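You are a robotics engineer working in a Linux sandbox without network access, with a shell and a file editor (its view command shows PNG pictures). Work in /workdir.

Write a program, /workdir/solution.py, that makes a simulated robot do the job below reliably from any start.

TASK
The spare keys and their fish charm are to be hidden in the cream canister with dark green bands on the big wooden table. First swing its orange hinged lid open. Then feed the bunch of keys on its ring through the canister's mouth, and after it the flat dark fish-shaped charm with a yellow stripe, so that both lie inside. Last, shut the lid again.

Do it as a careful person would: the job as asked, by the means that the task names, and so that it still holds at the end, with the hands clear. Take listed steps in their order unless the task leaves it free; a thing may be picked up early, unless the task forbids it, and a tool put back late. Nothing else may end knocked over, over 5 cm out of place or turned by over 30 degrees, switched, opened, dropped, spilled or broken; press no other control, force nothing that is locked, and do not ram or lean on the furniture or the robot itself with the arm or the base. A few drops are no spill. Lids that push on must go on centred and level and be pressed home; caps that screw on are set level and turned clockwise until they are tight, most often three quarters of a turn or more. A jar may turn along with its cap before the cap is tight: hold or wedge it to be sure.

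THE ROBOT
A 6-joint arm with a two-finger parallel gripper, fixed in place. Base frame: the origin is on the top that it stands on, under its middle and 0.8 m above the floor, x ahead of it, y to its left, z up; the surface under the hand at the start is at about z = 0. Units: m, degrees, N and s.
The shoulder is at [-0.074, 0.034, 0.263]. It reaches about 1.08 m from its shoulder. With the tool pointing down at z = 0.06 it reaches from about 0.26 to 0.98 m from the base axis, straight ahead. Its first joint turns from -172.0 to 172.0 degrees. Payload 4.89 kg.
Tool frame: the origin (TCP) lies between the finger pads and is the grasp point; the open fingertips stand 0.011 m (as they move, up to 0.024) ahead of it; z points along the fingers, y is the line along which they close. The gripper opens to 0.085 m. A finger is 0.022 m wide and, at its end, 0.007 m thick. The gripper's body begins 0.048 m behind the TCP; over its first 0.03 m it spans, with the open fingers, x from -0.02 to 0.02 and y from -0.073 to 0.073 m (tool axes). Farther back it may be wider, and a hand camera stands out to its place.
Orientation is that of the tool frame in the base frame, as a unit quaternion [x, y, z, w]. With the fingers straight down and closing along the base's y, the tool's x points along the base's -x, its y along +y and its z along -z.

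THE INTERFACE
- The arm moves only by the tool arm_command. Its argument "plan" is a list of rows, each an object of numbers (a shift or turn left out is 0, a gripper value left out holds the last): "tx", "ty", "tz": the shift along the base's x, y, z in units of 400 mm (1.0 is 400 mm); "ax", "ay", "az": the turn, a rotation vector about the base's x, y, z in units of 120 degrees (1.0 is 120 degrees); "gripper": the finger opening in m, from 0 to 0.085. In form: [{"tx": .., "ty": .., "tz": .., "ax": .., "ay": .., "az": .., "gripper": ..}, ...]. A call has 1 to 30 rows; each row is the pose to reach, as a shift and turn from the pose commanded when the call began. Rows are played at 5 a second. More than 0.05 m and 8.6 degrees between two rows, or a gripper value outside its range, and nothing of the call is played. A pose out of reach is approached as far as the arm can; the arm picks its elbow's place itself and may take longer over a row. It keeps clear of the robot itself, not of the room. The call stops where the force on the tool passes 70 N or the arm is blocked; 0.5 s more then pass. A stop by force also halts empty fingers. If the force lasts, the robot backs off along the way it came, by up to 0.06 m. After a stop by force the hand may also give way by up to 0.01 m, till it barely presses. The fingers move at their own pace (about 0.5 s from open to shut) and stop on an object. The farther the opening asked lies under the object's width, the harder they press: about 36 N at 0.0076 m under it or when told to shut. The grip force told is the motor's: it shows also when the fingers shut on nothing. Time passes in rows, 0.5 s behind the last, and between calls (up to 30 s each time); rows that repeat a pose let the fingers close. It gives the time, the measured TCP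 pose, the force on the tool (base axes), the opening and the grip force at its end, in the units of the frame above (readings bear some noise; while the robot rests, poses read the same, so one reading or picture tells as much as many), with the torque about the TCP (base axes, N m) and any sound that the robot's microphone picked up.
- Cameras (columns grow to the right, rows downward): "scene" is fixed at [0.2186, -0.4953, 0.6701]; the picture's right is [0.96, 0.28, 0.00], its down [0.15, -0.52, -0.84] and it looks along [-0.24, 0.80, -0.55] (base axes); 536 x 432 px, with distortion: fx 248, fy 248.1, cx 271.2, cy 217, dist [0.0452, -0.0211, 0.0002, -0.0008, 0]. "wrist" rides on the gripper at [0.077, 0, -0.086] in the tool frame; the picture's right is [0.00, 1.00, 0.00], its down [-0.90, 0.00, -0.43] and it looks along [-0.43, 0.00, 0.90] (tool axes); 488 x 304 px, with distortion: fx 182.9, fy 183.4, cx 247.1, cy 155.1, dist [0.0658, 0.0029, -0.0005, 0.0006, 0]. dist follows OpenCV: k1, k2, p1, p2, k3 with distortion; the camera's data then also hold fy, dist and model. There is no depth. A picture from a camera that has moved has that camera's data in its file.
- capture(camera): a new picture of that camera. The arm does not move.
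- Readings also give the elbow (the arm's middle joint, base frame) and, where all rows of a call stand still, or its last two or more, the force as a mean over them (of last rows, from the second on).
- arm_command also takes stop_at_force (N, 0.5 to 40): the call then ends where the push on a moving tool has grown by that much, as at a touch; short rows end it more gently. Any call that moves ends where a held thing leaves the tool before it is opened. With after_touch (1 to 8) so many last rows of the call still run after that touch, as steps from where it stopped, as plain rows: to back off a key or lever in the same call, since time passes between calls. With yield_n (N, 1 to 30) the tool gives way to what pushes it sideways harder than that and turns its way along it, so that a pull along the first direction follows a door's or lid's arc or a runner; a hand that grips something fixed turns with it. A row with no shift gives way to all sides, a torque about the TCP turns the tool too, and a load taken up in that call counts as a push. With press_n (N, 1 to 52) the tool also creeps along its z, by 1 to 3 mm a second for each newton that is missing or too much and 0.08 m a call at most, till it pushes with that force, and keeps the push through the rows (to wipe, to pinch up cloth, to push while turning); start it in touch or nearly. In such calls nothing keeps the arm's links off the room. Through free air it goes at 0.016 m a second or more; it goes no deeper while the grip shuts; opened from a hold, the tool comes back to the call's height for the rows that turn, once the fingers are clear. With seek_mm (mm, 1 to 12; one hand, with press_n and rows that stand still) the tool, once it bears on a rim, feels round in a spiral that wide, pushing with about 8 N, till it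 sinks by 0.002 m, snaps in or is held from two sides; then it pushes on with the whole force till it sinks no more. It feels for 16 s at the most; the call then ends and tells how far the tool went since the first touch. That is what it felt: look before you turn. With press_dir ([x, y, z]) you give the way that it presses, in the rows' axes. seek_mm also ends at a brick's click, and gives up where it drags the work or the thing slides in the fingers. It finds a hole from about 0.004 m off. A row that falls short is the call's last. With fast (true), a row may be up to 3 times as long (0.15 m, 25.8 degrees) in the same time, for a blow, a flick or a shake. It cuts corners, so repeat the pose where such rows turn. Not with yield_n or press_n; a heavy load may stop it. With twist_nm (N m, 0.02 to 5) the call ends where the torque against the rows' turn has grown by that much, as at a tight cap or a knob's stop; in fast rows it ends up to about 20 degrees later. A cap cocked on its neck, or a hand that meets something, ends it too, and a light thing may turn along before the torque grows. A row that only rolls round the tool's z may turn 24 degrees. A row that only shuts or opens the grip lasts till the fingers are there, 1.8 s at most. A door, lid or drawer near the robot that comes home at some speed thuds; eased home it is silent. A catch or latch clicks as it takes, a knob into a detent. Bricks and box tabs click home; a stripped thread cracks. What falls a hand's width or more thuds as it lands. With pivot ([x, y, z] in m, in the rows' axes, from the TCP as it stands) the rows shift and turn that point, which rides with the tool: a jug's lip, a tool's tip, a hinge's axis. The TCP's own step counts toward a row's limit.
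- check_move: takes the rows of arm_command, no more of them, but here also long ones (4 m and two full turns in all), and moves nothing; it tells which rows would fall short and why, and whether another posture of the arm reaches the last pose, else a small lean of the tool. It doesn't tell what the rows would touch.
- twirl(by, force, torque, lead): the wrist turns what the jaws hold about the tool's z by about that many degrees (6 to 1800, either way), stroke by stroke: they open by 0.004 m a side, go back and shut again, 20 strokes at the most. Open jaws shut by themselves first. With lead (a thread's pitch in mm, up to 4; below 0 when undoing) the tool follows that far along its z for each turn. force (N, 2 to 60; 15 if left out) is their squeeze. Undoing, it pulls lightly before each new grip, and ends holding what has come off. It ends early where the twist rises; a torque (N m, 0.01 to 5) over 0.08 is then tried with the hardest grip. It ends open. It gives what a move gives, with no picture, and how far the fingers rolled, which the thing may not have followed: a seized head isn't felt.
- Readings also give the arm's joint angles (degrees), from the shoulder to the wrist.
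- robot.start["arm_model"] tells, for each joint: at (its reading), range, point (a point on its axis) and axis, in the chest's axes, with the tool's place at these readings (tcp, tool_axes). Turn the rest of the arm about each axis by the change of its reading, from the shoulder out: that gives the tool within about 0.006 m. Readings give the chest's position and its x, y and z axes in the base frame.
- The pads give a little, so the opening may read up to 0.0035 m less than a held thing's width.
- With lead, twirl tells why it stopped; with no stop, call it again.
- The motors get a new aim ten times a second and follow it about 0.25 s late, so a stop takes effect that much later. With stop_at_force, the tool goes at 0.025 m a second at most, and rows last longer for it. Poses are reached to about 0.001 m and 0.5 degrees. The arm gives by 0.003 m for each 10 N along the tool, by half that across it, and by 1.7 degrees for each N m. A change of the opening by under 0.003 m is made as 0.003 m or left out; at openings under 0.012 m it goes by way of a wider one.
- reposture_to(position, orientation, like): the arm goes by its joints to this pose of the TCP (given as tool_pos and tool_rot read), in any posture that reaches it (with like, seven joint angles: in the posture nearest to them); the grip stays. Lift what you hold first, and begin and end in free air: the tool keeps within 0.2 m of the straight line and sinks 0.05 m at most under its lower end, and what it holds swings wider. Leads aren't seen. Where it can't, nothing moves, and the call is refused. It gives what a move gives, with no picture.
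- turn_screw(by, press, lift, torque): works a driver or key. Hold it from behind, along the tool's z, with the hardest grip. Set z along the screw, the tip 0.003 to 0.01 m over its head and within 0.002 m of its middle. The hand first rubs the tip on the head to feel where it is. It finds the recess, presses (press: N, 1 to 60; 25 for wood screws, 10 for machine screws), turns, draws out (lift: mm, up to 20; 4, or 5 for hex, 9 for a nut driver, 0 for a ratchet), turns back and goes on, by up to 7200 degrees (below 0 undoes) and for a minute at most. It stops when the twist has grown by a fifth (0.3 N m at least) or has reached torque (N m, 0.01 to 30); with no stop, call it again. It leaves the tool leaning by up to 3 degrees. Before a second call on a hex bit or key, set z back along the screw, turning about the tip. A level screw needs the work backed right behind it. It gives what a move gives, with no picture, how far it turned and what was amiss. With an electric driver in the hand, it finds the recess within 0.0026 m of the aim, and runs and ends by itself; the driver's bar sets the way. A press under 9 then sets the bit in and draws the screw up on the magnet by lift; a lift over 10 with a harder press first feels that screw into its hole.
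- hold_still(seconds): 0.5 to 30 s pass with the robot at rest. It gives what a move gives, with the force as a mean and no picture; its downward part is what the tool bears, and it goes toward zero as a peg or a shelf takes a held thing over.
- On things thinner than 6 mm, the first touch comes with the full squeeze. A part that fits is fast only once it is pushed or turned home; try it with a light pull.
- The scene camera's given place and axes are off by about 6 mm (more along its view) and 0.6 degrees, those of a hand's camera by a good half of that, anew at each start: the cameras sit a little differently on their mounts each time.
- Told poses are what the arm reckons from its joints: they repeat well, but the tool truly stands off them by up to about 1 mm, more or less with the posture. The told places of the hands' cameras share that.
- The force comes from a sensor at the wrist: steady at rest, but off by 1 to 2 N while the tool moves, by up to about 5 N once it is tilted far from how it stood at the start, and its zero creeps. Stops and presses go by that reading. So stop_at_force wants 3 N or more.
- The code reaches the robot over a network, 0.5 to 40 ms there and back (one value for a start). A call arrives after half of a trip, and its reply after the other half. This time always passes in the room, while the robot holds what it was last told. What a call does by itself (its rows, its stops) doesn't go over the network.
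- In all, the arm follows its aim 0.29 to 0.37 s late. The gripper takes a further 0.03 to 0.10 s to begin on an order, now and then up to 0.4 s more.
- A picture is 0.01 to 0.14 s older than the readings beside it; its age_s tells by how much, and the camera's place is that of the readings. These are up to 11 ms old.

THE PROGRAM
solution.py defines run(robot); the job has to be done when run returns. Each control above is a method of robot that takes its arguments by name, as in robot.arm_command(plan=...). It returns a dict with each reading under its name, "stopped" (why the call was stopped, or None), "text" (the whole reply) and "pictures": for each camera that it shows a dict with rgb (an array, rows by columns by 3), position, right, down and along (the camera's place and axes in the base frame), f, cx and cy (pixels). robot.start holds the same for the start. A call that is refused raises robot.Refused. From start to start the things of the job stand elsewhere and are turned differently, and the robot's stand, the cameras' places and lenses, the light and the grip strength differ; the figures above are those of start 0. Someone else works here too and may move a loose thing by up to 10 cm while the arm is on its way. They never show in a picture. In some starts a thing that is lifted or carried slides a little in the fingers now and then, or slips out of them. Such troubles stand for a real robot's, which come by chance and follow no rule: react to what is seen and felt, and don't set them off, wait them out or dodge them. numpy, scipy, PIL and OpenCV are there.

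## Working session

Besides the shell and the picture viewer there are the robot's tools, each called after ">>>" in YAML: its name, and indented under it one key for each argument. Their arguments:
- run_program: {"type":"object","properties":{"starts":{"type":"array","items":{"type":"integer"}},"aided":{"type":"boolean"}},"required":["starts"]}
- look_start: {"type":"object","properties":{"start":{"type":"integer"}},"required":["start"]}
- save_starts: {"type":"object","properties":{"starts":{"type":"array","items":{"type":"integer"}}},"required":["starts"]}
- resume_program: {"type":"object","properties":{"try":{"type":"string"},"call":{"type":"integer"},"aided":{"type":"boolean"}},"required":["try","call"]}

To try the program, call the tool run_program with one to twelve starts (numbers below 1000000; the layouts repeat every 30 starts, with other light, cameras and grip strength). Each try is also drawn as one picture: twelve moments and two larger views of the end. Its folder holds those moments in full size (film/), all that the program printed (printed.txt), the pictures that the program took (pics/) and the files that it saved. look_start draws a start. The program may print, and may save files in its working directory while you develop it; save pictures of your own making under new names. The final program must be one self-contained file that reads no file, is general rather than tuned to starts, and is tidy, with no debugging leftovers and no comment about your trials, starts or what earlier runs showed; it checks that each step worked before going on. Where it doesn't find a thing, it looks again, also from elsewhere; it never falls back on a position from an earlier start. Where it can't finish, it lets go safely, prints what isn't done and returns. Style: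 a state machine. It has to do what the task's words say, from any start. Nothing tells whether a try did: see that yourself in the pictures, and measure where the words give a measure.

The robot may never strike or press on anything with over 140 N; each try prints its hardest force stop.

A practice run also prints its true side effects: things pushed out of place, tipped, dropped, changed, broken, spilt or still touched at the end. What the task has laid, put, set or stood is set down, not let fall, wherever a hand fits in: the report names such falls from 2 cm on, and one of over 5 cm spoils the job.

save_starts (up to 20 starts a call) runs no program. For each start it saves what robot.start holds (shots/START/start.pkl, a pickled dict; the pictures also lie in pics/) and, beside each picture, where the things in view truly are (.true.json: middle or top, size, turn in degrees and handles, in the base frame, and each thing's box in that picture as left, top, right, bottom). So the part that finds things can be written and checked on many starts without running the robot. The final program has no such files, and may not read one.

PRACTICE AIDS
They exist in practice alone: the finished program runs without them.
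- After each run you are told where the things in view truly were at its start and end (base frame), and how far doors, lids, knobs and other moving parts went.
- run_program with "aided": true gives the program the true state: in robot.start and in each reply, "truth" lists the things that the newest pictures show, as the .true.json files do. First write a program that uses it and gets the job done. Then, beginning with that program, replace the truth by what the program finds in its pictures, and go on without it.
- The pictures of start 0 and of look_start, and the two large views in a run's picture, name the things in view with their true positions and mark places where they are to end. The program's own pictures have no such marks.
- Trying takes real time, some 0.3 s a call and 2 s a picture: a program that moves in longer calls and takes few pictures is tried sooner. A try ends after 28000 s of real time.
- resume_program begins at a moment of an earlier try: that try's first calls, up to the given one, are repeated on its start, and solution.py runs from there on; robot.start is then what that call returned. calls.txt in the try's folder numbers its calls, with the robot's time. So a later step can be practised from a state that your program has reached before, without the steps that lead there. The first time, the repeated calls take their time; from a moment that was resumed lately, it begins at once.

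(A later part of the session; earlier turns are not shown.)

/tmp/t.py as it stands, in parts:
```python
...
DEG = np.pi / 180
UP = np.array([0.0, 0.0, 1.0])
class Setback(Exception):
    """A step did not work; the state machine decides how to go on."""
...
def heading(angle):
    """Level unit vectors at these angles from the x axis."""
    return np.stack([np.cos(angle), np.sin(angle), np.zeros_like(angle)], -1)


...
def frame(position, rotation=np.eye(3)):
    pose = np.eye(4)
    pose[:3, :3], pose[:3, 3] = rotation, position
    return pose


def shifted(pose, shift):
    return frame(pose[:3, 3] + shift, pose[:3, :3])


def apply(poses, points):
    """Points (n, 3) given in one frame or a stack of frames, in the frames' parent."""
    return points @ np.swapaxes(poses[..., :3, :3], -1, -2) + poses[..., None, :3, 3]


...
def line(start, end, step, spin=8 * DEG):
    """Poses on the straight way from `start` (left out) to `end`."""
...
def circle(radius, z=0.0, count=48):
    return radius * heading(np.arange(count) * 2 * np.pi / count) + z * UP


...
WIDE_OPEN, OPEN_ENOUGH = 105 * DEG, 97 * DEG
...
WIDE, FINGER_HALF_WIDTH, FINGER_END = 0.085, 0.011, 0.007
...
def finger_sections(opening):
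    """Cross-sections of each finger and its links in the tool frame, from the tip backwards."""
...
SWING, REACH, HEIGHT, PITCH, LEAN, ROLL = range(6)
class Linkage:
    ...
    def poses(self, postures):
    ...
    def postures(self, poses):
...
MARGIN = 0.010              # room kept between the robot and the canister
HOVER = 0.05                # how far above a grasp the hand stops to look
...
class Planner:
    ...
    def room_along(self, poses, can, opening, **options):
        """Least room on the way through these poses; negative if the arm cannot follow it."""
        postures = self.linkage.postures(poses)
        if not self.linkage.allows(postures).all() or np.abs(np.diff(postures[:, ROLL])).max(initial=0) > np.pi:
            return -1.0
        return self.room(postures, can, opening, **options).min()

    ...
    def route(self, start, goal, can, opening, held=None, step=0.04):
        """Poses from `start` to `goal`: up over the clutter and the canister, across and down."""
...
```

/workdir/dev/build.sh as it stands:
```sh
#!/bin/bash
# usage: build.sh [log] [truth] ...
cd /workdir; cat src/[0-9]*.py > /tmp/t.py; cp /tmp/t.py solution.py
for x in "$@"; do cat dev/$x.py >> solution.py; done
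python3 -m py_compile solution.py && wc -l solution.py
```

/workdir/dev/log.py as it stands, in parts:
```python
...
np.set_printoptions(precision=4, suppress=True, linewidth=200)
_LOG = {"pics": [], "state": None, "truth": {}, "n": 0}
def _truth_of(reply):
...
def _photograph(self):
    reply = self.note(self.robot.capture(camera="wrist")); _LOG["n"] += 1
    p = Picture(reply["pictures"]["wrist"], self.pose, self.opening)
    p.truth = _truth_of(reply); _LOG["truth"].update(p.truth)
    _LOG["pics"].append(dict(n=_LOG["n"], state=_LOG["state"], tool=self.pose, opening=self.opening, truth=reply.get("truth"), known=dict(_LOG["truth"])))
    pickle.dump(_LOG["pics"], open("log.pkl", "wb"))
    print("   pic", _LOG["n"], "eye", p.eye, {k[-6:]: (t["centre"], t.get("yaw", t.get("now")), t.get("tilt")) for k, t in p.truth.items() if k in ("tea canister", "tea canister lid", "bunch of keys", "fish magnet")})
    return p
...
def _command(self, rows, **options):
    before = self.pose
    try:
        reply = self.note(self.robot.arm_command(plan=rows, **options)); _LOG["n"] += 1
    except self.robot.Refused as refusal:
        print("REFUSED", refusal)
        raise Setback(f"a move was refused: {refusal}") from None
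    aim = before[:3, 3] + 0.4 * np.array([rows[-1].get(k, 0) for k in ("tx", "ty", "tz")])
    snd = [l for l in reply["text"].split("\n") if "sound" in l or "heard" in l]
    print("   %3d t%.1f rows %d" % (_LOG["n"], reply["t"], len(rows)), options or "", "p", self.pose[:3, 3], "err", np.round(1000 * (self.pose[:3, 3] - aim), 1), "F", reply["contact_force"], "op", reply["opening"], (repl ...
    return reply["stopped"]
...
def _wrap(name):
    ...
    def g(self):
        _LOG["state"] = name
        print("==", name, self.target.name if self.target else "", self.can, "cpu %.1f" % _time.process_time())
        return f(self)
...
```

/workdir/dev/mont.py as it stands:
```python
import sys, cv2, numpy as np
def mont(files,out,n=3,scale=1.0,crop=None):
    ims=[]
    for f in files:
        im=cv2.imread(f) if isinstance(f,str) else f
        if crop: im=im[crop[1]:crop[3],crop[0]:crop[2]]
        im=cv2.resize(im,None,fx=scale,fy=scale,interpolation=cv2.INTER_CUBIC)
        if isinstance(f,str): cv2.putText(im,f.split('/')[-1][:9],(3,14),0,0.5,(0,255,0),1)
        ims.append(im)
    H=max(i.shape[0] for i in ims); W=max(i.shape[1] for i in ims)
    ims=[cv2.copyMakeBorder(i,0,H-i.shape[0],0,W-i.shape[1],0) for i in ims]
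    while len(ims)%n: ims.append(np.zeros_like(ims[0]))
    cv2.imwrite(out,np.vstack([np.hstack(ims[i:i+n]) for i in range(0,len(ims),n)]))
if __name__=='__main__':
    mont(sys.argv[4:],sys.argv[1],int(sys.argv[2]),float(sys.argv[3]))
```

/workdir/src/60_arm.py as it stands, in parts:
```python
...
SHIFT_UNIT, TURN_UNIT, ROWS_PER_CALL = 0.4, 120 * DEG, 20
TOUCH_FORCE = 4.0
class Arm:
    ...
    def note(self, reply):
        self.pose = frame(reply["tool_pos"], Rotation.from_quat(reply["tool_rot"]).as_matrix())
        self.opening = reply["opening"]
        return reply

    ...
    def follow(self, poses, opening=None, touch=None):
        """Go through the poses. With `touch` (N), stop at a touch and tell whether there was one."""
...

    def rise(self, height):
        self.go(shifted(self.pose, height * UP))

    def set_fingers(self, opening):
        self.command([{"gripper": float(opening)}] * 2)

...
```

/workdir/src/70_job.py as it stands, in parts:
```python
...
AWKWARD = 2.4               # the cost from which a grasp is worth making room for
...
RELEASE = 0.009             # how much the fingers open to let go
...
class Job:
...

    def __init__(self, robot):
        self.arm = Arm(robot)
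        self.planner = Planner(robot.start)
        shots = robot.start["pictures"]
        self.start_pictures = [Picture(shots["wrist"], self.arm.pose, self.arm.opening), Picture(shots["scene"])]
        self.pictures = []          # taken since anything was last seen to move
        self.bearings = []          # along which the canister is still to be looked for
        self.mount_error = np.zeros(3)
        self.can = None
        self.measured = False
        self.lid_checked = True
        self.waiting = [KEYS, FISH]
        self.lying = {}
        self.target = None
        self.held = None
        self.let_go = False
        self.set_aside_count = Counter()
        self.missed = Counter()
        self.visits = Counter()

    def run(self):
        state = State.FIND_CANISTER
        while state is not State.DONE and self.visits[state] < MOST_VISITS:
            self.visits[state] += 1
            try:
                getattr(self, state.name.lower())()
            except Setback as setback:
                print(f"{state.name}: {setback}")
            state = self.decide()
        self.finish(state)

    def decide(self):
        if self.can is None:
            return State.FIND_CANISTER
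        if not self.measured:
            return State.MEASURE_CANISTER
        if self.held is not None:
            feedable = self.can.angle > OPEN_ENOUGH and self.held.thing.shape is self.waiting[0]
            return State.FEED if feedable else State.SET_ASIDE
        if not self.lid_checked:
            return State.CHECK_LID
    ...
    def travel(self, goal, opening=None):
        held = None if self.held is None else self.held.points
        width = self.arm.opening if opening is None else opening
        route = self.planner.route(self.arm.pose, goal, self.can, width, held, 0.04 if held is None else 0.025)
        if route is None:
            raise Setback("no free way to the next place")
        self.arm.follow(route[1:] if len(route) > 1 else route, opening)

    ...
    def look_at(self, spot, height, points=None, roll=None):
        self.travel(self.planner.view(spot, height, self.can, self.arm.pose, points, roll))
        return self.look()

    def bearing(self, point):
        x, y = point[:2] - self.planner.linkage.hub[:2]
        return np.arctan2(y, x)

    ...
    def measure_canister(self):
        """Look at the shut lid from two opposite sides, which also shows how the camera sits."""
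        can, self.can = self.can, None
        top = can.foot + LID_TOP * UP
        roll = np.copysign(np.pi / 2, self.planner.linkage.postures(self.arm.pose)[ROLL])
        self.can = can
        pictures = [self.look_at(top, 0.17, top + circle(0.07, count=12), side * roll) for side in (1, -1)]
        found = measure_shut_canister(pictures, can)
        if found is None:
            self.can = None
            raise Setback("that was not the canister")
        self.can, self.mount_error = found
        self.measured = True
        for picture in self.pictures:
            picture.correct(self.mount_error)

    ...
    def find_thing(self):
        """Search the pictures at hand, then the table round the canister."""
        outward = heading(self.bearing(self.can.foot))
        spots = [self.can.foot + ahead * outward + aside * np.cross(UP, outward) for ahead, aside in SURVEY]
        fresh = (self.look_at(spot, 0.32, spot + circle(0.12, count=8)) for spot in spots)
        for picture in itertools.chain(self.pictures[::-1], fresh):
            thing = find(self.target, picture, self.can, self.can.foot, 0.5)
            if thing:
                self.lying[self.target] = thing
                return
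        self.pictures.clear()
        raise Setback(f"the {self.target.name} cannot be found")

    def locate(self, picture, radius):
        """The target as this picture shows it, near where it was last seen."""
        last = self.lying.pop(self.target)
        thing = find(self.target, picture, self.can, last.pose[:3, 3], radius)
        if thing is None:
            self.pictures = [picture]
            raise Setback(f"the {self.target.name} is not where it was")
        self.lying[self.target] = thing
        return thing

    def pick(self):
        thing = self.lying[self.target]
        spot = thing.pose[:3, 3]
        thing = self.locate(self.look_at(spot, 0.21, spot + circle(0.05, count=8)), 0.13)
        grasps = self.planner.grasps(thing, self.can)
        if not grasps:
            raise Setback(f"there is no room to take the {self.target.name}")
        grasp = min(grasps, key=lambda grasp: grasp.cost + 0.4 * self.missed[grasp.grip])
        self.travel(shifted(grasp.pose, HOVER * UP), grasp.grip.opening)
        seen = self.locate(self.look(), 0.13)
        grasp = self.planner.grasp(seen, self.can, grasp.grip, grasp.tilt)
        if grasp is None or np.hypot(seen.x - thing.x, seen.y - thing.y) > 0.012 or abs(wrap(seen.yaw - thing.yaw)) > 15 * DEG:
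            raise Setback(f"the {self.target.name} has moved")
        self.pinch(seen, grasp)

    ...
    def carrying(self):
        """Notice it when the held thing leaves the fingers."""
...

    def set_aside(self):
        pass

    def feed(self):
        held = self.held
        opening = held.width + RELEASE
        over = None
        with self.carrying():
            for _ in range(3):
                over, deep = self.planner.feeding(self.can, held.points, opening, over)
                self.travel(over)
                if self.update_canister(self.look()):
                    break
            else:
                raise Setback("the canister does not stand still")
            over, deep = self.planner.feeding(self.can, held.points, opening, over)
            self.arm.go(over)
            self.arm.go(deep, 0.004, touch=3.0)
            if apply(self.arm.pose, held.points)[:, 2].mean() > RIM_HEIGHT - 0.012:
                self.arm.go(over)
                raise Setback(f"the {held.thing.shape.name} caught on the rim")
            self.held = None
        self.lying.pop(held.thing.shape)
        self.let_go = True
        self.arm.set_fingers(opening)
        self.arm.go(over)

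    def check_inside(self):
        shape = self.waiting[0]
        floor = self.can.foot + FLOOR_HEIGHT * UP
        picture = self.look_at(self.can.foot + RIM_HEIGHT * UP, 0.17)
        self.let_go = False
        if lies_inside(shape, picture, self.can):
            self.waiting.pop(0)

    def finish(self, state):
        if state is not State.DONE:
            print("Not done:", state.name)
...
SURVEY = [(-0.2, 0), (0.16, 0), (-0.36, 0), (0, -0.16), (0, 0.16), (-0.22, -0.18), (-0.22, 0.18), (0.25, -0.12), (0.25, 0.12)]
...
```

>>> run_program:
  starts: [0]
  aided: true

```text
start 0: the program crashed; ended at 4 s after 2 calls; force stops 0; side effects: none; picture: runs/014_start0/film.png
truly, at the start (base frame, m): tea canister lid middle [0.426, 0.492, 0.134], turned to -0.0 degrees (shut 0.0, open 110.0); bunch of keys middle [0.409, 0.317, 0.003], turned 67.0 degrees; tea canister middle [0.426, 0.491, 0.065], turned 156.0 degrees; fish magnet middle [0.667, 0.596, 0.003], turned -135.0 degrees; walnut cracker lever middle [-0.126, 0.79, 0.213], turned to 98.0 degrees (shut 0.0, open 100.0); pomegranate middle [0.079, 0.459, 0.034], turned 81.0 degrees; pomegranate press lever middle [-0.359, 0.458, 0.403], turned to 98.0 degrees (shut 0.0, open 100.0); pomegranate middle [0.018, 0.396, 0.034], turned 2.0 degrees; pomegranate middle [0.142, 0.395, 0.034], turned -66.0 degrees
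truly, at the end (base frame, m): tea canister lid middle [0.426, 0.492, 0.134], turned to -0.0 degrees (shut 0.0, open 110.0); bunch of keys middle [0.409, 0.317, 0.003], turned 67.0 degrees; tea canister middle [0.426, 0.491, 0.065], turned 156.0 degrees; fish magnet middle [0.667, 0.596, 0.003], turned -135.0 degrees; cork middle [0.354, 0.396, 0.015], turned -135.0 degrees; walnut middle [0.282, 0.495, 0.016], turned -142.0 degrees; pomegranate middle [0.142, 0.395, 0.034], turned -66.0 degrees; walnut middle [0.313, 0.525, 0.016], turned 168.0 degrees; walnut middle [0.251, 0.527, 0.015], turned 58.0 degrees; walnut middle [0.282, 0.557, 0.016], turned 35.0 degrees; pomegranate middle [0.08, 0.334, 0.035], turned 5.0 degrees; pomegranate middle [0.079, 0.459, 0.034], turned 81.0 degrees; pomegranate middle [0.018, 0.396, 0.034], turned 2.0 degrees
truly, parts that move: tea canister lid turns from 0 (shut) to 110 (open) degrees: -0 at the start, -0 to -0 on the way, -0 at the end; walnut cracker lever turns from 0 (shut) to 100 (open) degrees: 98 at the start, 98 to 98 on the way, 98 at the end; pomegranate press lever turns from 0 (shut) to 100 (open) degrees: 98 at the start, 98 to 98 on the way, 98 at the end
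== find_canister  None cpu 0.5
     1 t4.1 rows 17  p [0.2993 0.3988 0.3773] err [-0.2 -0.4 -0.2] F [-0.2, 0.9, 0.2] op 0.0851  
Traceback (most recent call last):
  File "solution.py", line 1031, in run
    Job(robot).run()
    ~~~~~~~~~~~~~~^^
  File "solution.py", line 755, in run
    getattr(self, state.name.lower())()
    ~~~~~~~~~~~~~~~~~~~~~~~~~~~~~~~~~^^
  File "solution.py", line 1070, in g
    return f(self)
  File "solution.py", line 827, in find_canister
    self.can = spot_canister(self.look())
                             ~~~~~~~~~^^
  File "solution.py", line 805, in look
    self.pictures.append(self.arm.photograph().correct(self.mount_error))
                         ~~~~~~~~~~~~~~~~~~~^^
  File "solution.py", line 1045, in _photograph
    reply = self.note(self.robot.capture(camera="wrist")); _LOG["n"] += 1
  File "solution.py", line 650, in note
    self.pose = frame(reply["tool_pos"], Rotation.from_quat(reply["tool_rot"]).as_matrix())
                      ~~~~~^^^^^^^^^^^^
KeyError: 'tool_pos'
```

```bash
cd /workdir; python3 - <<'E'
p='src/60_arm.py'; s=open(p).read()
s=s.replace('''        reply = self.note(self.robot.capture(camera="wrist"))
''','''        reply = self.robot.capture(camera="wrist")
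''')
open(p,'w').write(s)
p='dev/log.py'; s=open(p).read()
s=s.replace('reply = self.note(self.robot.capture(camera="wrist"))','reply = self.robot.capture(camera="wrist")')
open(p,'w').write(s)
p='src/70_job.py'; s=open(p).read()
s=s.replace("self.arm.follow(route[1:] if len(route) > 1 else route, opening)","self.arm.follow(np.concatenate([route[1:], [goal, goal]]), opening)")
open(p,'w').write(s)
E
dev/build.sh log truth
```

```text
1105 solution.py
```

>>> run_program:
  starts: [0]
  aided: true

```text
start 0: the program ran to its end; ended at 159 s after 71 calls; force stops 0; side effects: none; picture: runs/015_start0/film.png
truly, at the start (base frame, m): tea canister lid middle [0.426, 0.492, 0.134], turned to -0.0 degrees (shut 0.0, open 110.0); bunch of keys middle [0.409, 0.317, 0.003], turned 67.0 degrees; tea canister middle [0.426, 0.491, 0.065], turned 156.0 degrees; fish magnet middle [0.667, 0.596, 0.003], turned -135.0 degrees; walnut cracker lever middle [-0.126, 0.79, 0.213], turned to 98.0 degrees (shut 0.0, open 100.0); pomegranate middle [0.079, 0.459, 0.034], turned 81.0 degrees; pomegranate press lever middle [-0.359, 0.458, 0.403], turned to 98.0 degrees (shut 0.0, open 100.0); pomegranate middle [0.018, 0.396, 0.034], turned 2.0 degrees; pomegranate middle [0.142, 0.395, 0.034], turned -66.0 degrees
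truly, at the end (base frame, m): tea canister lid middle [0.426, 0.493, 0.134], turned to -0.0 degrees (shut 0.0, open 110.0); tea canister middle [0.426, 0.492, 0.065], turned 155.0 degrees; cork middle [0.354, 0.396, 0.015], turned -135.0 degrees; walnut middle [0.313, 0.525, 0.016], turned 168.0 degrees; walnut middle [0.282, 0.495, 0.016], turned -142.0 degrees; walnut middle [0.282, 0.557, 0.016], turned 35.0 degrees; walnut middle [0.251, 0.527, 0.015], turned 58.0 degrees; shelled walnut middle [0.396, 0.636, 0.006], turned -135.0 degrees; shelled walnut middle [0.421, 0.662, 0.006], turned -135.0 degrees; shelled walnut middle [0.37, 0.662, 0.006], turned -135.0 degrees; shelled walnut middle [0.345, 0.687, 0.006], turned -135.0 degrees; pomegranate middle [0.142, 0.395, 0.034], turned -66.0 degrees; brass pestle middle [0.272, 0.739, 0.075], turned -135.0 degrees; pomegranate middle [0.079, 0.459, 0.034], turned 81.0 degrees; pomegranate middle [0.08, 0.334, 0.035], turned 5.0 degrees; brass mortar middle [0.156, 0.707, 0.031], turned -135.0 degrees
truly, parts that move: tea canister lid turns from 0 (shut) to 110 (open) degrees: -0 at the start, -0 to 106.3 on the way, -0 at the end; walnut cracker lever turns from 0 (shut) to 100 (open) degrees: 98 at the start, 98 to 98 on the way, 98 at the end; pomegranate press lever turns from 0 (shut) to 100 (open) degrees: 98 at the start, 98 to 98 on the way, 98 at the end
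63] err [-0.5  0.  -0.4] F [1.0, 0.1, 0.5] op 0.0392  
    55 t125.2 rows 13  p [0.4258 0.4869 0.179 ] err [ 0.  -0.3  0.1] F [0.4, 0.2, -0.1] op 0.0392  
   pic 56 eye [0.4329 0.5624 0.2657] {'er lid': ([0.396, 0.427, 0.183], 106.3, None), 'f keys': ([0.422, 0.493, 0.007], 4.0, 0), 'nister': ([0.426, 0.492, 0.065], 155.0, 0), 'magnet': ([0.426, 0.491, 0.158], 85.0, 5)}
    57 t126.1 rows 1  p [0.4258 0.4867 0.1789] err [ 0.  -0.5  0. ] F [0.0, 0.1, 0.2] op 0.0392  
    58 t129.9 rows 16 {'stop_at_force': 3.0} p [0.4258 0.4878 0.1187] err [ 0.   0.6 -0.2] F [-0.4, 0.3, 0.9] op 0.0392  
    59 t131.2 rows 2  p [0.4258 0.4878 0.1186] err [ 0.   0.  -0.1] F [-0.1, 0.0, 0.7] op 0.0481  
    60 t132.6 rows 4  p [0.4258 0.4878 0.1793] err [0.  0.6 0.4] F [-0.3, 0.0, -0.2] op 0.0481  
== check_inside fish Canister(x=0.426, y=0.492, yaw=1.1344640137963142, angle=1.8552849948699723) cpu 8.6
    61 t136.6 rows 16  p [0.4834 0.4583 0.2051] err [ 0.3 -0.7 -0.2] F [0.2, -0.8, 0.6] op 0.0481  
   pic 62 eye [0.4265 0.4899 0.3002] {'er lid': ([0.396, 0.427, 0.183], 106.3, None), 'f keys': ([0.423, 0.493, 0.007], 2.0, 0), 'nister': ([0.426, 0.492, 0.065], 155.0, 0), 'magnet': ([0.427, 0.491, 0.016], 85.0, 7)}
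== shut_lid fish Canister(x=0.426, y=0.492, yaw=1.1344640137963142, angle=1.8552849948699723) cpu 8.8
    63 t141.7 rows 19  p [0.3749 0.383  0.2693] err [ 0.   0.6 -0.1] F [0.0, 0.1, 1.2] op 0.0  
    64 t142.9 rows 3  p [0.3754 0.3823 0.2195] err [ 0.5 -0.1  0.1] F [0.2, 0.3, 1.2] op 0.0  
    65 t147.4 rows 15 {'stop_at_force': 8.0} p [0.4117 0.4635 0.2399] err [-1.   0.   0.3] F [0.2, 0.3, 0.6] op 0.0  
    66 t151.9 rows 14 {'stop_at_force': 8.0} p [0.4381 0.5172 0.1707] err [ 0.4  0.1 -0.4] F [0.1, 0.2, 0.6] op 0.0  
    67 t154.9 rows 16 {'stop_at_force': 5.0} p [0.4384 0.5171 0.1627] err [ 0.3 -0.1  8. ] F [0.4, 0.1, 1.2] op 0.0 stopped in row 12: the force on the tool changed b 
    68 t155.9 rows 2  p [0.4378 0.5169 0.1924] err [-0.6 -0.2 -0.3] F [0.5, 0.4, -0.1] op 0.0  
== check_lid fish Canister(x=0.426, y=0.492, yaw=1.1344640137963142, angle=0.0) cpu 9.4
    69 t157.8 rows 6  p [0.4014 0.4531 0.2052] err [-0.1  0.1 -0.1] F [0.2, 1.0, 0.4] op 0.0  
   pic 70 eye [0.4346 0.5088 0.3005] {'er lid': ([0.426, 0.493, 0.134], -0.0, None), 'f keys': ([0.423, 0.493, 0.007], 2.0, 0), 'nister': ([0.426, 0.492, 0.065], 155.0, 0), 'magnet': ([0.427, 0.491, 0.016], 85.0, 7)}
    71 t158.9 rows 2  p [0.4014 0.4531 0.2354] err [0.  0.  0.2] F [-0.1, 0.1, -0.1] op 0.0
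```

View /workdir/runs/015_start0/film.png

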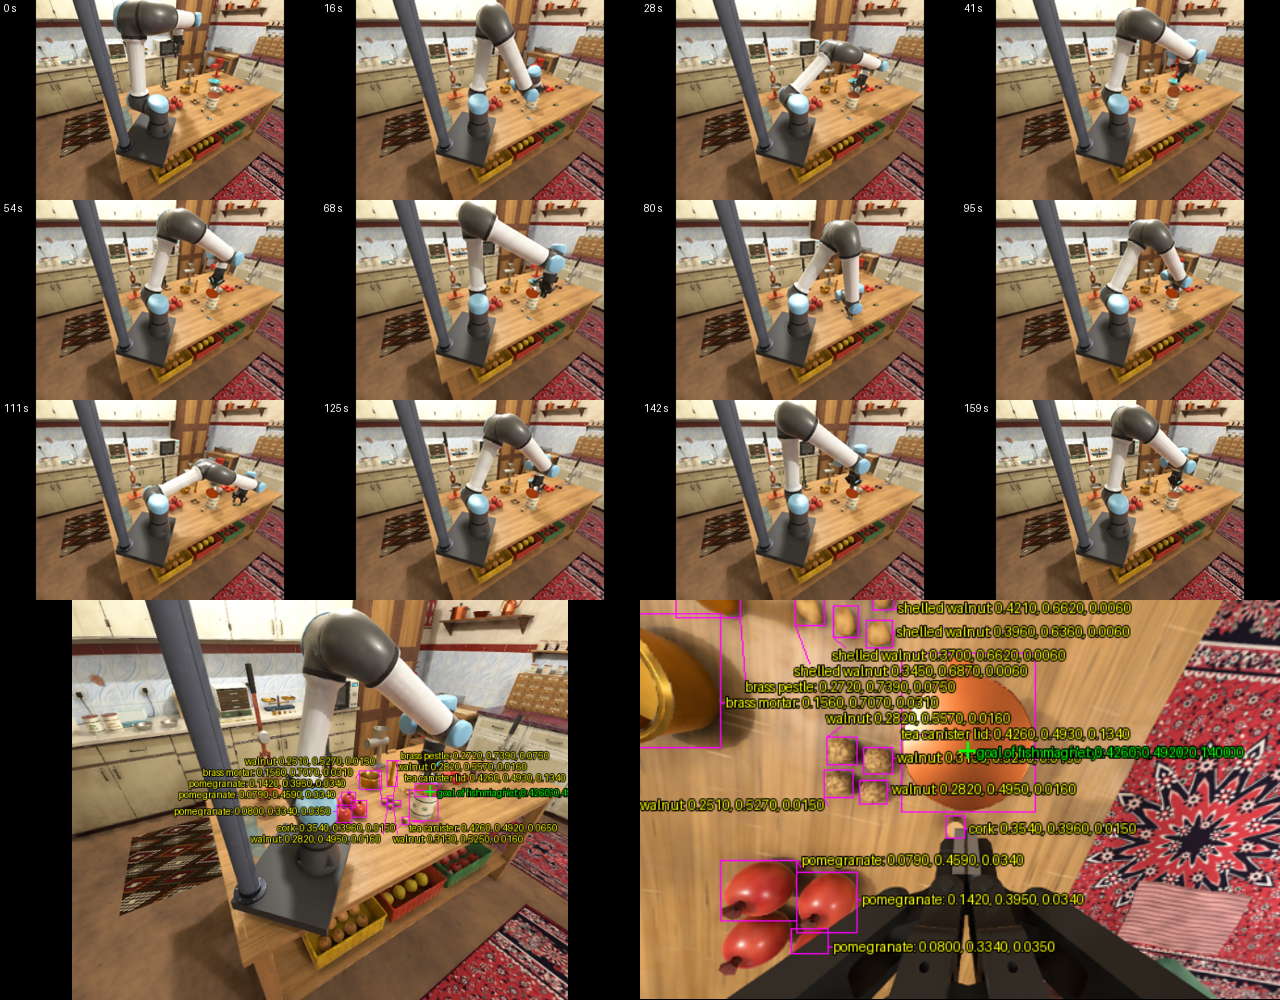

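```bash
cd /workdir; cut -c1-170 runs/015_start0/printed.txt | sed -n 8,66p; python3 dev/mont.py /tmp/m.png 4 0.9 runs/015_start0/pics/0[0-9][0-9]_wrist.png
```

```text
     6 t15.6 rows 15  p [0.4152 0.3899 0.2042] err [-0.2 -0.3 -0.4] F [0.9, 2.4, -0.4] op 0.0851  
   pic 7 eye [0.366  0.4097 0.3067] {'er lid': ([0.426, 0.492, 0.134], -0.0, None), 'f keys': ([0.409, 0.317, 0.003], 67.0, 0), 'nister': ([0.426, 0.491, 0.065], 156.0, 0
== find_thing keys Canister(x=0.426, y=0.491, yaw=1.1519173063162575, angle=-0.0) cpu 0.8
== find_thing fish Canister(x=0.426, y=0.491, yaw=1.1519173063162575, angle=-0.0) cpu 1.1
== lift_lid fish Canister(x=0.426, y=0.491, yaw=1.1519173063162575, angle=-0.0) cpu 2.0
     8 t21.4 rows 16  p [0.466  0.489  0.1994] err [-0.3  0.2 -0.3] F [0.1, -0.9, 0.5] op 0.04  
     9 t25.2 rows 16  p [0.4661 0.5807 0.1855] err [0.2 0.1 0.7] F [-1.5, -1.3, 0.7] op 0.04  
   pic 10 eye [0.4568 0.5581 0.299 ] {'er lid': ([0.426, 0.492, 0.134], -0.0, None), 'f keys': ([0.409, 0.317, 0.003], 67.0, 0), 'nister': ([0.426, 0.491, 0.065], 156.0, 
    11 t27.9 rows 10 {'stop_at_force': 4.0} p [0.4568 0.5591 0.146 ] err [ 0.1 -0.9  0.1] F [-1.6, -1.3, 0.5] op 0.04  
    12 t29.3 rows 2  p [0.4568 0.5591 0.146 ] err [0. 0. 0.] F [-1.0, -1.5, 0.2] op 0.02  
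    13 t34.0 rows 20  p [0.4251 0.49   0.2509] err [-0.   0.9  0.2] F [1.2, 1.3, -1.5] op 0.02  
    14 t35.2 rows 2  p [0.4252 0.49   0.2509] err [0.1 0.  0. ] F [1.0, 1.8, -0.2] op 0.0403  
    15 t36.4 rows 3  p [0.416  0.4694 0.2897] err [-0.  -0.1 -0.2] F [1.1, 1.4, -0.9] op 0.0403  
== push_lid_open keys Canister(x=0.426, y=0.491, yaw=1.1519173063162575, angle=1.0471975511965976) cpu 2.7
    16 t41.2 rows 18  p [0.4346 0.4971 0.2812] err [ 0.3 -0.1  0. ] F [0.3, 0.0, 0.3] op 0.0  
    17 t45.5 rows 18  p [0.4364 0.5158 0.2497] err [-0.6  0.1 -0.2] F [-0.5, -0.5, 0.7] op 0.0  
    18 t46.7 rows 3  p [0.4369 0.5151 0.2001] err [-0.1 -0.6  0.2] F [-0.5, -1.1, 1.0] op 0.0  
    19 t50.4 rows 15 {'stop_at_force': 6.0} p [0.422  0.4816 0.2347] err [ 0.4  0.6 -0.2] F [-0.5, -0.4, -0.3] op 0.0  
    20 t53.8 rows 14 {'stop_at_force': 6.0} p [0.4011 0.4341 0.2425] err [ 0.4 -0.   0.2] F [-0.6, -0.3, 0.1] op 0.0  
    21 t54.8 rows 2  p [0.4123 0.4609 0.2516] err [-1.  -0.6 -0.9] F [-0.4, -1.3, -0.1] op 0.0  
== check_lid keys Canister(x=0.426, y=0.491, yaw=1.1519173063162575, angle=1.8325957145940461) cpu 3.4
    22 t59.4 rows 19  p [0.4917 0.4767 0.2561] err [0.5 0.4 0.8] F [0.0, -0.1, -0.3] op 0.0  
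   pic 23 eye [0.4349 0.5089 0.3512] {'er lid': ([0.396, 0.427, 0.183], 106.3, None), 'f keys': ([0.409, 0.317, 0.003], 67.0, 0), 'nister': ([0.426, 0.492, 0.065], 155.0,
== pick keys Canister(x=0.426, y=0.492, yaw=1.1344640137963142, angle=1.8552849948699723) cpu 3.8
    24 t63.1 rows 12  p [0.4467 0.2784 0.1114] err [-0.4 -0.5 -0. ] F [0.6, -0.6, 0.4] op 0.0  
   pic 25 eye [0.4091 0.3154 0.2139] {'er lid': ([0.396, 0.427, 0.183], 106.3, None), 'f keys': ([0.409, 0.317, 0.003], 67.0, 0), 'nister': ([0.426, 0.492, 0.065], 155.0,
    26 t67.6 rows 18  p [0.4353 0.2558 0.2797] err [ 0.7  0.8 -0.1] F [-0.1, 0.4, 0.4] op 0.0167  
    27 t71.7 rows 17  p [0.4196 0.3429 0.0759] err [-0.5 -0.2  0.1] F [0.2, -0.1, -0.2] op 0.0167  
   pic 28 eye [0.3845 0.2583 0.1474] {'er lid': ([0.396, 0.427, 0.183], 106.3, None), 'f keys': ([0.409, 0.317, 0.003], 67.0, 0), 'nister': ([0.426, 0.492, 0.065], 155.0,
    29 t72.5 rows 1  p [0.4199 0.3429 0.0602] err [-0.2 -0.2 -0.5] F [0.3, 0.1, 0.2] op 0.0167  
    30 t74.6 rows 7 {'stop_at_force': 4.0} p [0.4202 0.3429 0.0354] err [ 0.1 -0.2  0.7] F [0.2, 0.1, 0.8] op 0.0167  
    31 t77.7 rows 15 {'stop_at_force': 4.0} p [0.4204 0.343  0.0257] err [ 0.3 -0.1  5. ] F [0.3, 0.3, 0.8] op 0.0167 stopped in row 13: the force on the tool changed b 
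    32 t78.5 rows 1  p [0.4202 0.344  0.0265] err [0.1 0.9 0.1] F [0.5, 0.4, 0.4] op 0.0167  
    33 t79.8 rows 2  p [0.4203 0.3439 0.0263] err [ 0.1 -0.1 -0.2] F [0.7, 0.4, 0.4] op 0.0085  
    34 t81.4 rows 5  p [0.4199 0.3437 0.0761] err [-0.4 -0.2 -0.2] F [0.4, -0.1, -0.4] op 0.0085  
== feed keys Canister(x=0.426, y=0.492, yaw=1.1344640137963142, angle=1.8552849948699723) cpu 4.5
    35 t86.5 rows 15  p [0.4394 0.4015 0.2949] err [0.3 0.1 0.5] F [0.2, 0.0, -0.4] op 0.0085  
    36 t90.1 rows 15  p [0.4485 0.494  0.1803] err [ 0.   0.  -0.4] F [0.2, 0.3, 0.5] op 0.0085  
   pic 37 eye [0.3588 0.4849 0.2525] {'er lid': ([0.396, 0.427, 0.183], 106.3, None), 'f keys': ([0.419, 0.492, 0.158], 3.0, 1), 'nister': ([0.426, 0.492, 0.065], 155.0, 
    38 t91.1 rows 1  p [0.4485 0.4941 0.1804] err [ 0.   0.1 -0.3] F [0.3, 0.5, 0.5] op 0.0085  
    39 t94.7 rows 15 {'stop_at_force': 3.0} p [0.4486 0.4938 0.1208] err [ 0.1 -0.2  0.1] F [-0.1, 0.8, 0.5] op 0.0085  
    40 t95.9 rows 2  p [0.4485 0.4938 0.1207] err [-0.1  0.  -0.1] F [-0.3, 0.8, 1.0] op 0.0176  ['heard: thud']
    41 t97.2 rows 3  p [0.4484 0.4938 0.1812] err [-0.1 -0.2  0.5] F [0.0, 0.3, -0.4] op 0.0176  
== check_inside keys Canister(x=0.426, y=0.492, yaw=1.1344640137963142, angle=1.8552849948699723) cpu 6.1
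    42 t99.3 rows 7  p [0.4799 0.492  0.1979] err [-0.  0. -0.] F [-0.1, -1.0, -0.3] op 0.0176  
   pic 43 eye [0.4267 0.4904 0.3006] {'er lid': ([0.396, 0.427, 0.183], 106.3, None), 'f keys': ([0.422, 0.493, 0.007], 4.0, 0), 'nister': ([0.426, 0.492, 0.065], 155.0, 
== pick fish Canister(x=0.426, y=0.492, yaw=1.1344640137963142, angle=1.8552849948699723) cpu 7.0
    44 t103.5 rows 12  p [0.7194 0.582  0.1106] err [ 0.3 -0.  -0.3] F [-0.3, -0.9, 0.3] op 0.0176  
   pic 45 eye [0.6675 0.5948 0.213 ] {'er lid': ([0.396, 0.427, 0.183], 106.3, None), 'f keys': ([0.422, 0.493, 0.007], 4.0, 0), 'nister': ([0.426, 0.492, 0.065], 155.0, 
    46 t108.0 rows 16  p [0.671  0.6    0.0736] err [0.  0.  0.1] F [0.0, -0.6, 0.6] op 0.0524  
   pic 47 eye [0.6224 0.5496 0.1665] {'er lid': ([0.396, 0.427, 0.183], 106.3, None), 'f keys': ([0.422, 0.493, 0.007], 4.0, 0), 'nister': ([0.426, 0.492, 0.065], 155.0, 
    48 t108.9 rows 1  p [0.6703 0.5999 0.0574] err [-0.7 -0.1  0.7] F [-0.2, -0.7, 0.6] op 0.0524  
    49 t110.9 rows 7 {'stop_at_force': 4.0} p [0.6711 0.6002 0.0302] err [ 0.1  0.2 -0.5] F [-0.2, -0.3, 1.0] op 0.0524  
    50 t114.2 rows 14 {'stop_at_force': 4.0} p [0.6718 0.6001 0.0213] err [0.8 0.1 4.6] F [0.1, -0.8, 1.5] op 0.0524 stopped in row 14: the force on the tool changed b 
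    51 t115.0 rows 1  p [0.6706 0.5998 0.0233] err [-0.4 -0.2 -0.4] F [0.0, -0.3, 0.2] op 0.0524  
    52 t116.2 rows 2  p [0.6707 0.5998 0.0235] err [0.1 0.  0.2] F [0.1, -0.3, 0.4] op 0.0392  
    53 t118.1 rows 6  p [0.6708 0.5997 0.0738] err [ 0.1 -0.1  0.3] F [-0.3, -0.4, -0.2] op 0.0392  
== feed fish Canister(x=0.426, y=0.492, yaw=1.1344640137963142, angle=1.8552849948699723) cpu 8.1
    54 t121.9 rows 14  p [0.5516 0.5511 0.1763] err [-0.5  0.  -0.4] F [1.0, 0.1, 0.5] op 0.0392  
```

View /tmp/m.png

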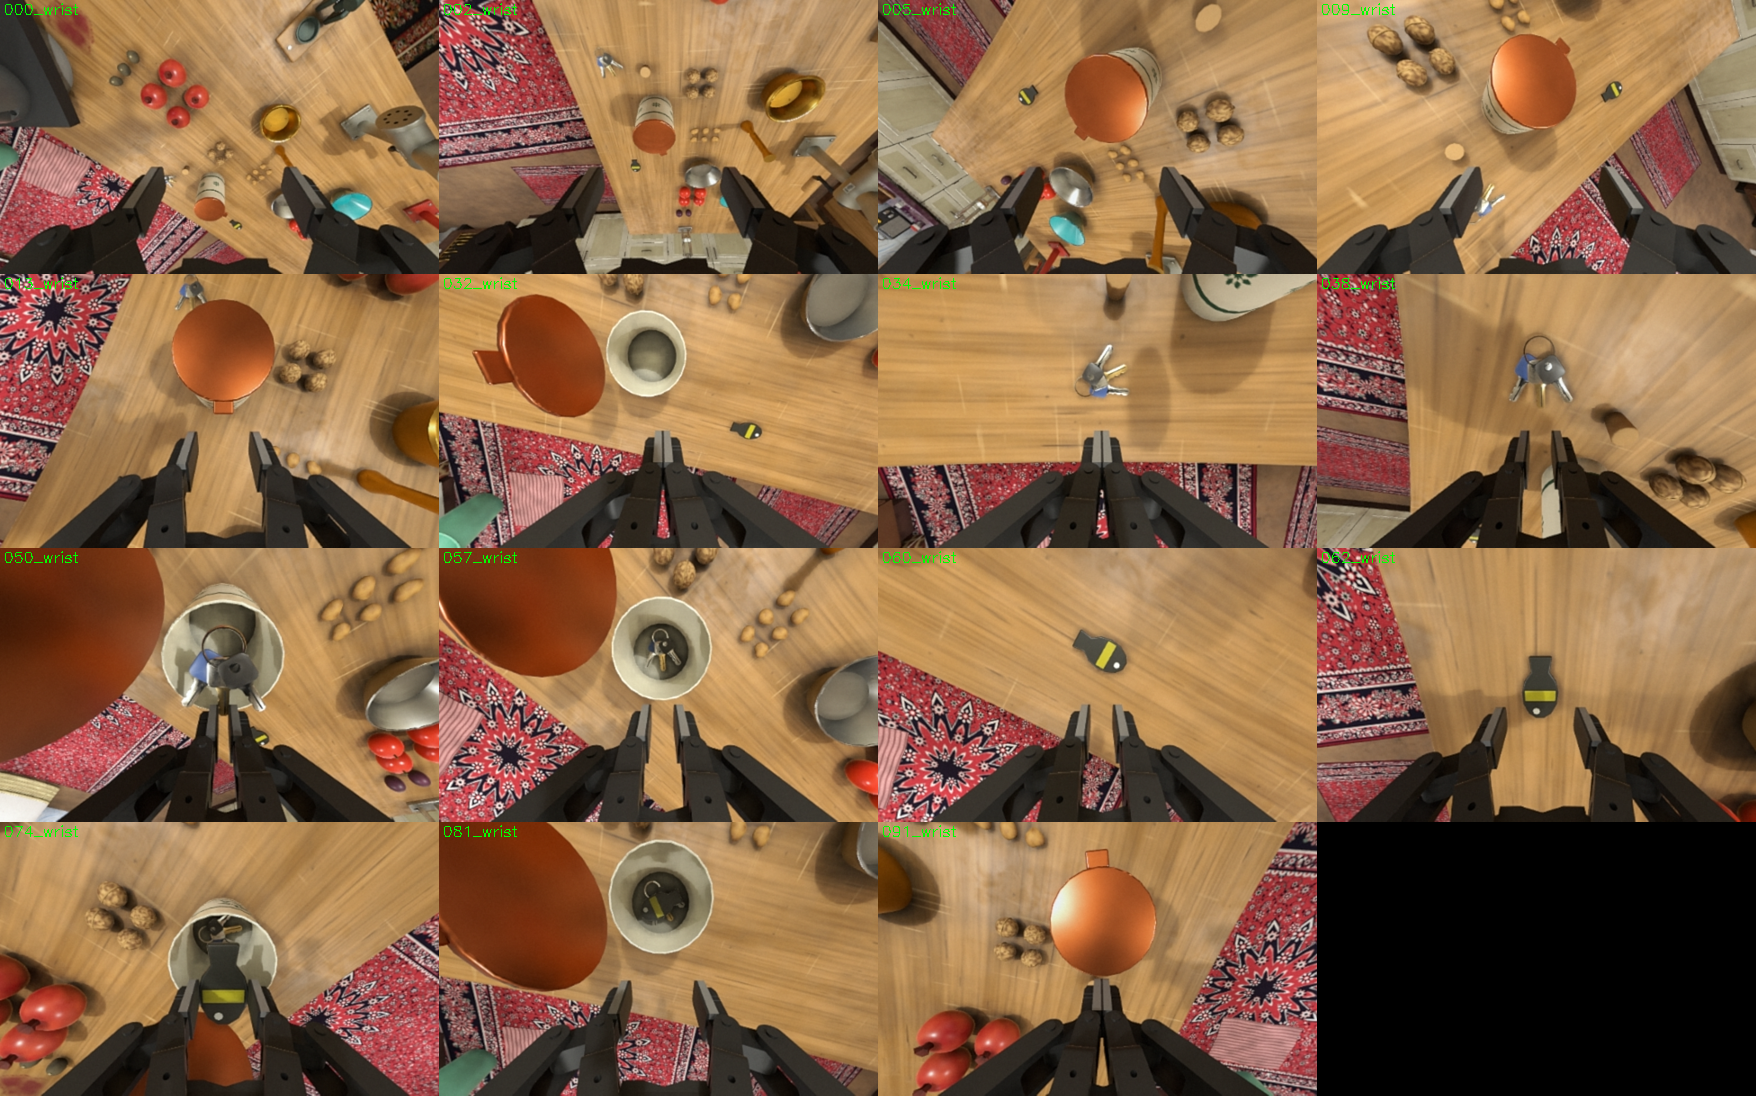

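```bash
cd /workdir; cat > src/40_picture.py <<'E'
# ------------------------------------------------------------------------------------ pictures

class Picture:
    """A camera's picture with its place; `tool` and `opening` are given for the hand's camera."""

    def __init__(self, shot, tool=None, opening=WIDE):
        self.shot, self.tool = shot, tool
        self.axes = np.array([shot["right"], shot["down"], shot["along"]], float)
        self.eye = np.array(shot["position"], float)
        self.rgb = np.asarray(shot["rgb"], np.float32)
        self.clear = np.ones(self.rgb.shape[:2], np.uint8)
        if tool is not None:
            for finger in finger_sections(opening):
                for near, far in zip(finger[:4], finger[1:5]):
                    self.hide(apply(tool, np.concatenate([near, far])))
            self.clear[int(self.project(apply(tool, np.array([[0.02, 0.0, -0.04]])))[0, 1]):] = 0
            self.clear = cv2.erode(self.clear, np.ones((13, 13), np.uint8))

    def hide(self, points):
        """Leave out the part of the picture that a convex body with these corners covers."""
        cv2.fillConvexPoly(self.clear, cv2.convexHull(self.project(points).round().astype(np.int32)), 0)

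    def correct(self, mount_error):
        """Allow for how far the hand's camera sits from its told place (tool axes)."""
        self.eye = np.array(self.shot["position"]) + self.tool[:3, :3] @ mount_error
        return self

    def project(self, points):
        """Pixel positions; points behind the camera or far off its axis land outside the picture."""
        x, y, depth = np.moveaxis((points - self.eye) @ self.axes.T, -1, 0)
        depth = np.maximum(depth, 1e-6)
        x, y = x / depth, y / depth
        k1, k2, p1, p2, k3 = self.shot["dist"]
        square = x * x + y * y
        far_off = np.maximum(1, np.sqrt(square) / 2)
        x, y, square = x / far_off, y / far_off, square / far_off ** 2
        gain = 1 + square * (k1 + square * (k2 + square * k3))
        column = self.shot["cx"] + self.shot["f"] * (x * gain + 2 * p1 * x * y + p2 * (square + 2 * x * x))
        row = self.shot["cy"] + self.shot["fy"] * (y * gain + 2 * p2 * x * y + p1 * (square + 2 * y * y))
        return np.stack([column, row], -1).astype(np.float32)

    def sample(self, points, image=None):
        """The picture's values at a two-dimensional array of points, and which of them it shows."""
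        pixels = self.project(points)
        values = cv2.remap(self.rgb if image is None else image, pixels, None, cv2.INTER_LINEAR,
                           borderMode=cv2.BORDER_REPLICATE)
        return values, cv2.remap(self.clear, pixels, None, cv2.INTER_NEAREST) > 0


def level_grid(middle, radius, spacing, yaw=0.0):
    """A square of points round `middle`; columns run along `yaw` and rows to the left of it."""
    steps = np.arange(-round(radius / spacing), round(radius / spacing) + 1) * spacing
    return middle + steps[None, :, None] * heading(yaw) + steps[:, None, None] * heading(yaw + np.pi / 2)


E
cat > src/50_sight.py <<'E'
def bare_table(picture, can, radius):
    grid = level_grid(can.foot, 0.42, 0.003)
    rgb, shown = picture.sample(grid)
    r, g, b = np.moveaxis(rgb + 1, -1, 0)
    wood = shown & (g / r > 0.62) & (g / r < 0.92) & (b / g > 0.45) & (b / g < 0.8)
    level = np.log(g)
    wood &= g > 0.7 * np.median(g[wood])
    wood &= np.abs(cv2.GaussianBlur(level, (0, 0), 1.0) - cv2.GaussianBlur(level, (0, 0), 4)) < 0.08
    wood &= np.linalg.norm(grid - picture.eye, axis=-1) < 0.45
    room = cv2.distanceTransform(np.pad(wood, 1).astype(np.uint8), cv2.DIST_L2, 3)[1:-1, 1:-1] * 0.003
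    return grid[::7, ::7][room[::7, ::7] > radius]


E
python3 - <<'E'
p='src/60_arm.py'; s=open(p).read()
old=s[s.index("    def __init__(self, robot):"):s.index("    def rise(")]
new='''    def __init__(self, robot):
        self.robot = robot
        self.note(robot.start)
        self.aim = self.pose

    def note(self, reply):
        self.pose = frame(reply["tool_pos"], Rotation.from_quat(reply["tool_rot"]).as_matrix())
        self.opening = reply["opening"]
        return reply

    def row(self, pose):
        shift = (pose[:3, 3] - self.aim[:3, 3]) / SHIFT_UNIT
        twist = Rotation.from_matrix(pose[:3, :3] @ self.aim[:3, :3].T).as_rotvec() / TURN_UNIT
        return dict(zip(("tx", "ty", "tz", "ax", "ay", "az"), map(float, (*shift, *twist))))

    def command(self, rows, **options):
        try:
            return self.note(self.robot.arm_command(plan=rows, **options))["stopped"]
        except self.robot.Refused as refusal:
            raise Setback(f"a move was refused: {refusal}") from None

    def follow(self, poses, opening=None, touch=None):
        """Go through the poses. With `touch` (N), stop at a touch and tell whether there was one."""
        fingers = {} if opening is None else {"gripper": float(opening)}
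        options = {} if touch is None else {"stop_at_force": touch}
        for part in np.array_split(poses, -(-len(poses) // ROWS_PER_CALL)):
            stopped = self.command([{**self.row(pose), **fingers} for pose in part], **options)
            miss = np.linalg.norm(self.pose[:3, 3] - part[-1, :3, 3])
            self.aim = self.pose if stopped or miss > 0.002 else part[-1]
            if stopped and touch:
                return True
            if stopped:
                raise Setback(f"a move was stopped: {stopped}")
            if miss > 0.008:
                raise Setback("the arm fell short of its aim")
        return False

    def go(self, goal, step=0.02, **options):
        return self.follow(line(self.aim, goal, step), **options)

'''
s=s.replace(old,new).replace("self.go(shifted(self.pose, height * UP))","self.go(shifted(self.aim, height * UP))")
open(p,'w').write(s)

p='src/70_job.py'; s=open(p).read()
s=s.replace("self.planner.route(self.arm.pose, goal","self.planner.route(self.arm.aim, goal")
s=s.replace("""        self.pictures = []          # taken since anything was last seen to move
""","""        self.pictures = []
        self.outdated = 0           # so many of them were taken before something moved
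""")
s=s.replace("itertools.chain(self.pictures[::-1], fresh)","itertools.chain(self.pictures[self.outdated:][::-1], fresh)")
s=s.replace("            self.pictures = [picture]\n","            self.outdated = len(self.pictures) - 1\n")
s=s.replace("self.pictures.clear()","self.outdated = len(self.pictures)")
s=s.replace("self.look_at(top, 0.17, top + circle(0.07, count=12), side * roll)","self.look_at(top, 0.18, top + circle(0.06, count=12), side * roll)")
s=s.replace("""        thing = self.locate(self.look_at(spot, 0.21, spot + circle(0.05, count=8)), 0.13)
""","""        grasps = self.planner.grasps(thing, self.can)
        roll = self.planner.linkage.postures(grasps[0].pose)[ROLL] if grasps else None
        thing = self.locate(self.look_at(spot, 0.22, spot + circle(0.05, count=8), roll), 0.13)
""")
s=s.replace("""    def set_aside(self):
        pass
""","""    def set_aside(self):
        \"\"\"Lay the held thing on bare table where the open lid will not be in the way.\"\"\"
        held = self.held
        with self.carrying():
            thing, pose = self.free_place(held)
            self.travel(shifted(pose, HOVER * UP))
            touched = (self.arm.go(shifted(pose, 0.007 * UP), 0.005, touch=TOUCH_FORCE)
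                       or self.arm.go(shifted(pose, -0.006 * UP), 0.001, touch=TOUCH_FORCE))
            if not touched or self.arm.pose[2, 3] > pose[2, 3] + 0.005:
                self.bad_spots.append(thing.pose[:3, 3])
                self.arm.go(shifted(pose, HOVER * UP))
                raise Setback("the table is not free there")
            self.held = None
        self.lying[thing.shape] = thing
        self.set_aside_count[thing.shape] += 1
        self.outdated = len(self.pictures)
        self.arm.set_fingers(min(held.width + RELEASE, WIDE))
        self.arm.rise(HOVER)

    def free_place(self, held):
        \"\"\"How the held thing could lie nearby and be easy to take, and the tool's pose to lay it so.\"\"\"
        lay = held.thing.pose[:3, 3]
        open_can = replace(self.can, angle=WIDE_OPEN)
        outward = heading(self.bearing(self.can.foot))
        fresh = (self.look_at(self.can.foot + ahead * outward + aside * np.cross(UP, outward), 0.32) for ahead, aside in SURVEY[:5])
        for picture in itertools.chain(self.pictures[::-1], fresh):
            spots = [spot for spot in bare_table(picture, self.can, 0.06) if np.linalg.norm(spot - self.can.foot) > 0.15
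                     and all(np.linalg.norm(spot - bad) > 0.06 for bad in self.bad_spots)]
            for spot in sorted(spots, key=lambda spot: np.linalg.norm(spot - lay) + 0.5 * spot @ outward)[:24:3]:
                thing = replace(held.thing, x=spot[0], y=spot[1])
                pose = shifted(held.pose, thing.pose[:3, 3] - lay)
                if self.planner.room_along(line(shifted(pose, HOVER * UP), pose, 0.02), self.can, held.width + RELEASE) > 2 * MARGIN:
                    grasps = self.planner.grasps(thing, open_can)
                    if grasps and grasps[0].cost < AWKWARD / 2:
                        return thing, pose
        raise Setback("there is no free place on the table")
""")
s=s.replace("        self.missed = Counter()\n","        self.bad_spots = []\n        self.missed = Counter()\n")
open(p,'w').write(s)

p='dev/log.py'; s=open(p).read()
s=s.replace('_LOG = {','_out = open("log.txt", "w", buffering=1)\n_print = print\ndef print(*a):\n    _print(*a, file=_out)\n    if not str(a[0]).startswith(("  ", "==")): _print(*a)\n_LOG = {')
s=s.replace("before = self.pose","before = self.aim")
s=s.replace('dict(n=_LOG["n"], state','dict(n=_LOG["n"], shot={k: (np.array(v) if k == "rgb" else v) for k, v in p.shot.items()}, target=_LOG.get("target"), held=_LOG.get("held"), state')
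s=s.replace('''    pickle.dump(_LOG["pics"], open("log.pkl", "wb"))''','''    with open("log.pkl", "ab") as f: pickle.dump(_LOG["pics"].pop(), f)''')
s=s.replace('''        _LOG["state"] = name
''','''        _LOG["state"] = name; _LOG["target"] = self.target.name if self.target else None; _LOG["held"] = self.held.thing.shape.name if self.held else None
''')
s=s.replace('self.can, "cpu','self.can and "can %.4f %.4f yaw %.1f lid %.1f" % (self.can.x, self.can.y, self.can.yaw / DEG, self.can.angle / DEG), "cpu')
s=s.replace('{k[-6:]: (t["centre"], t.get("yaw", t.get("now")), t.get("tilt")) for k, t in p.truth.items() if k in ("tea canister", "tea canister lid", "bunch of keys", "fish magnet")})','" ".join("%s %s %s/%s" % (k[-4:], t["centre"], t.get("yaw", t.get("now")), t.get("tilt")) for k, t in sorted(p.truth.items()) if k in ("tea canister", "tea canister lid", "bunch of keys", "fish magnet")))')
open(p,'w').write(s)
E
dev/build.sh log truth
```

```text
1190 solution.py
```

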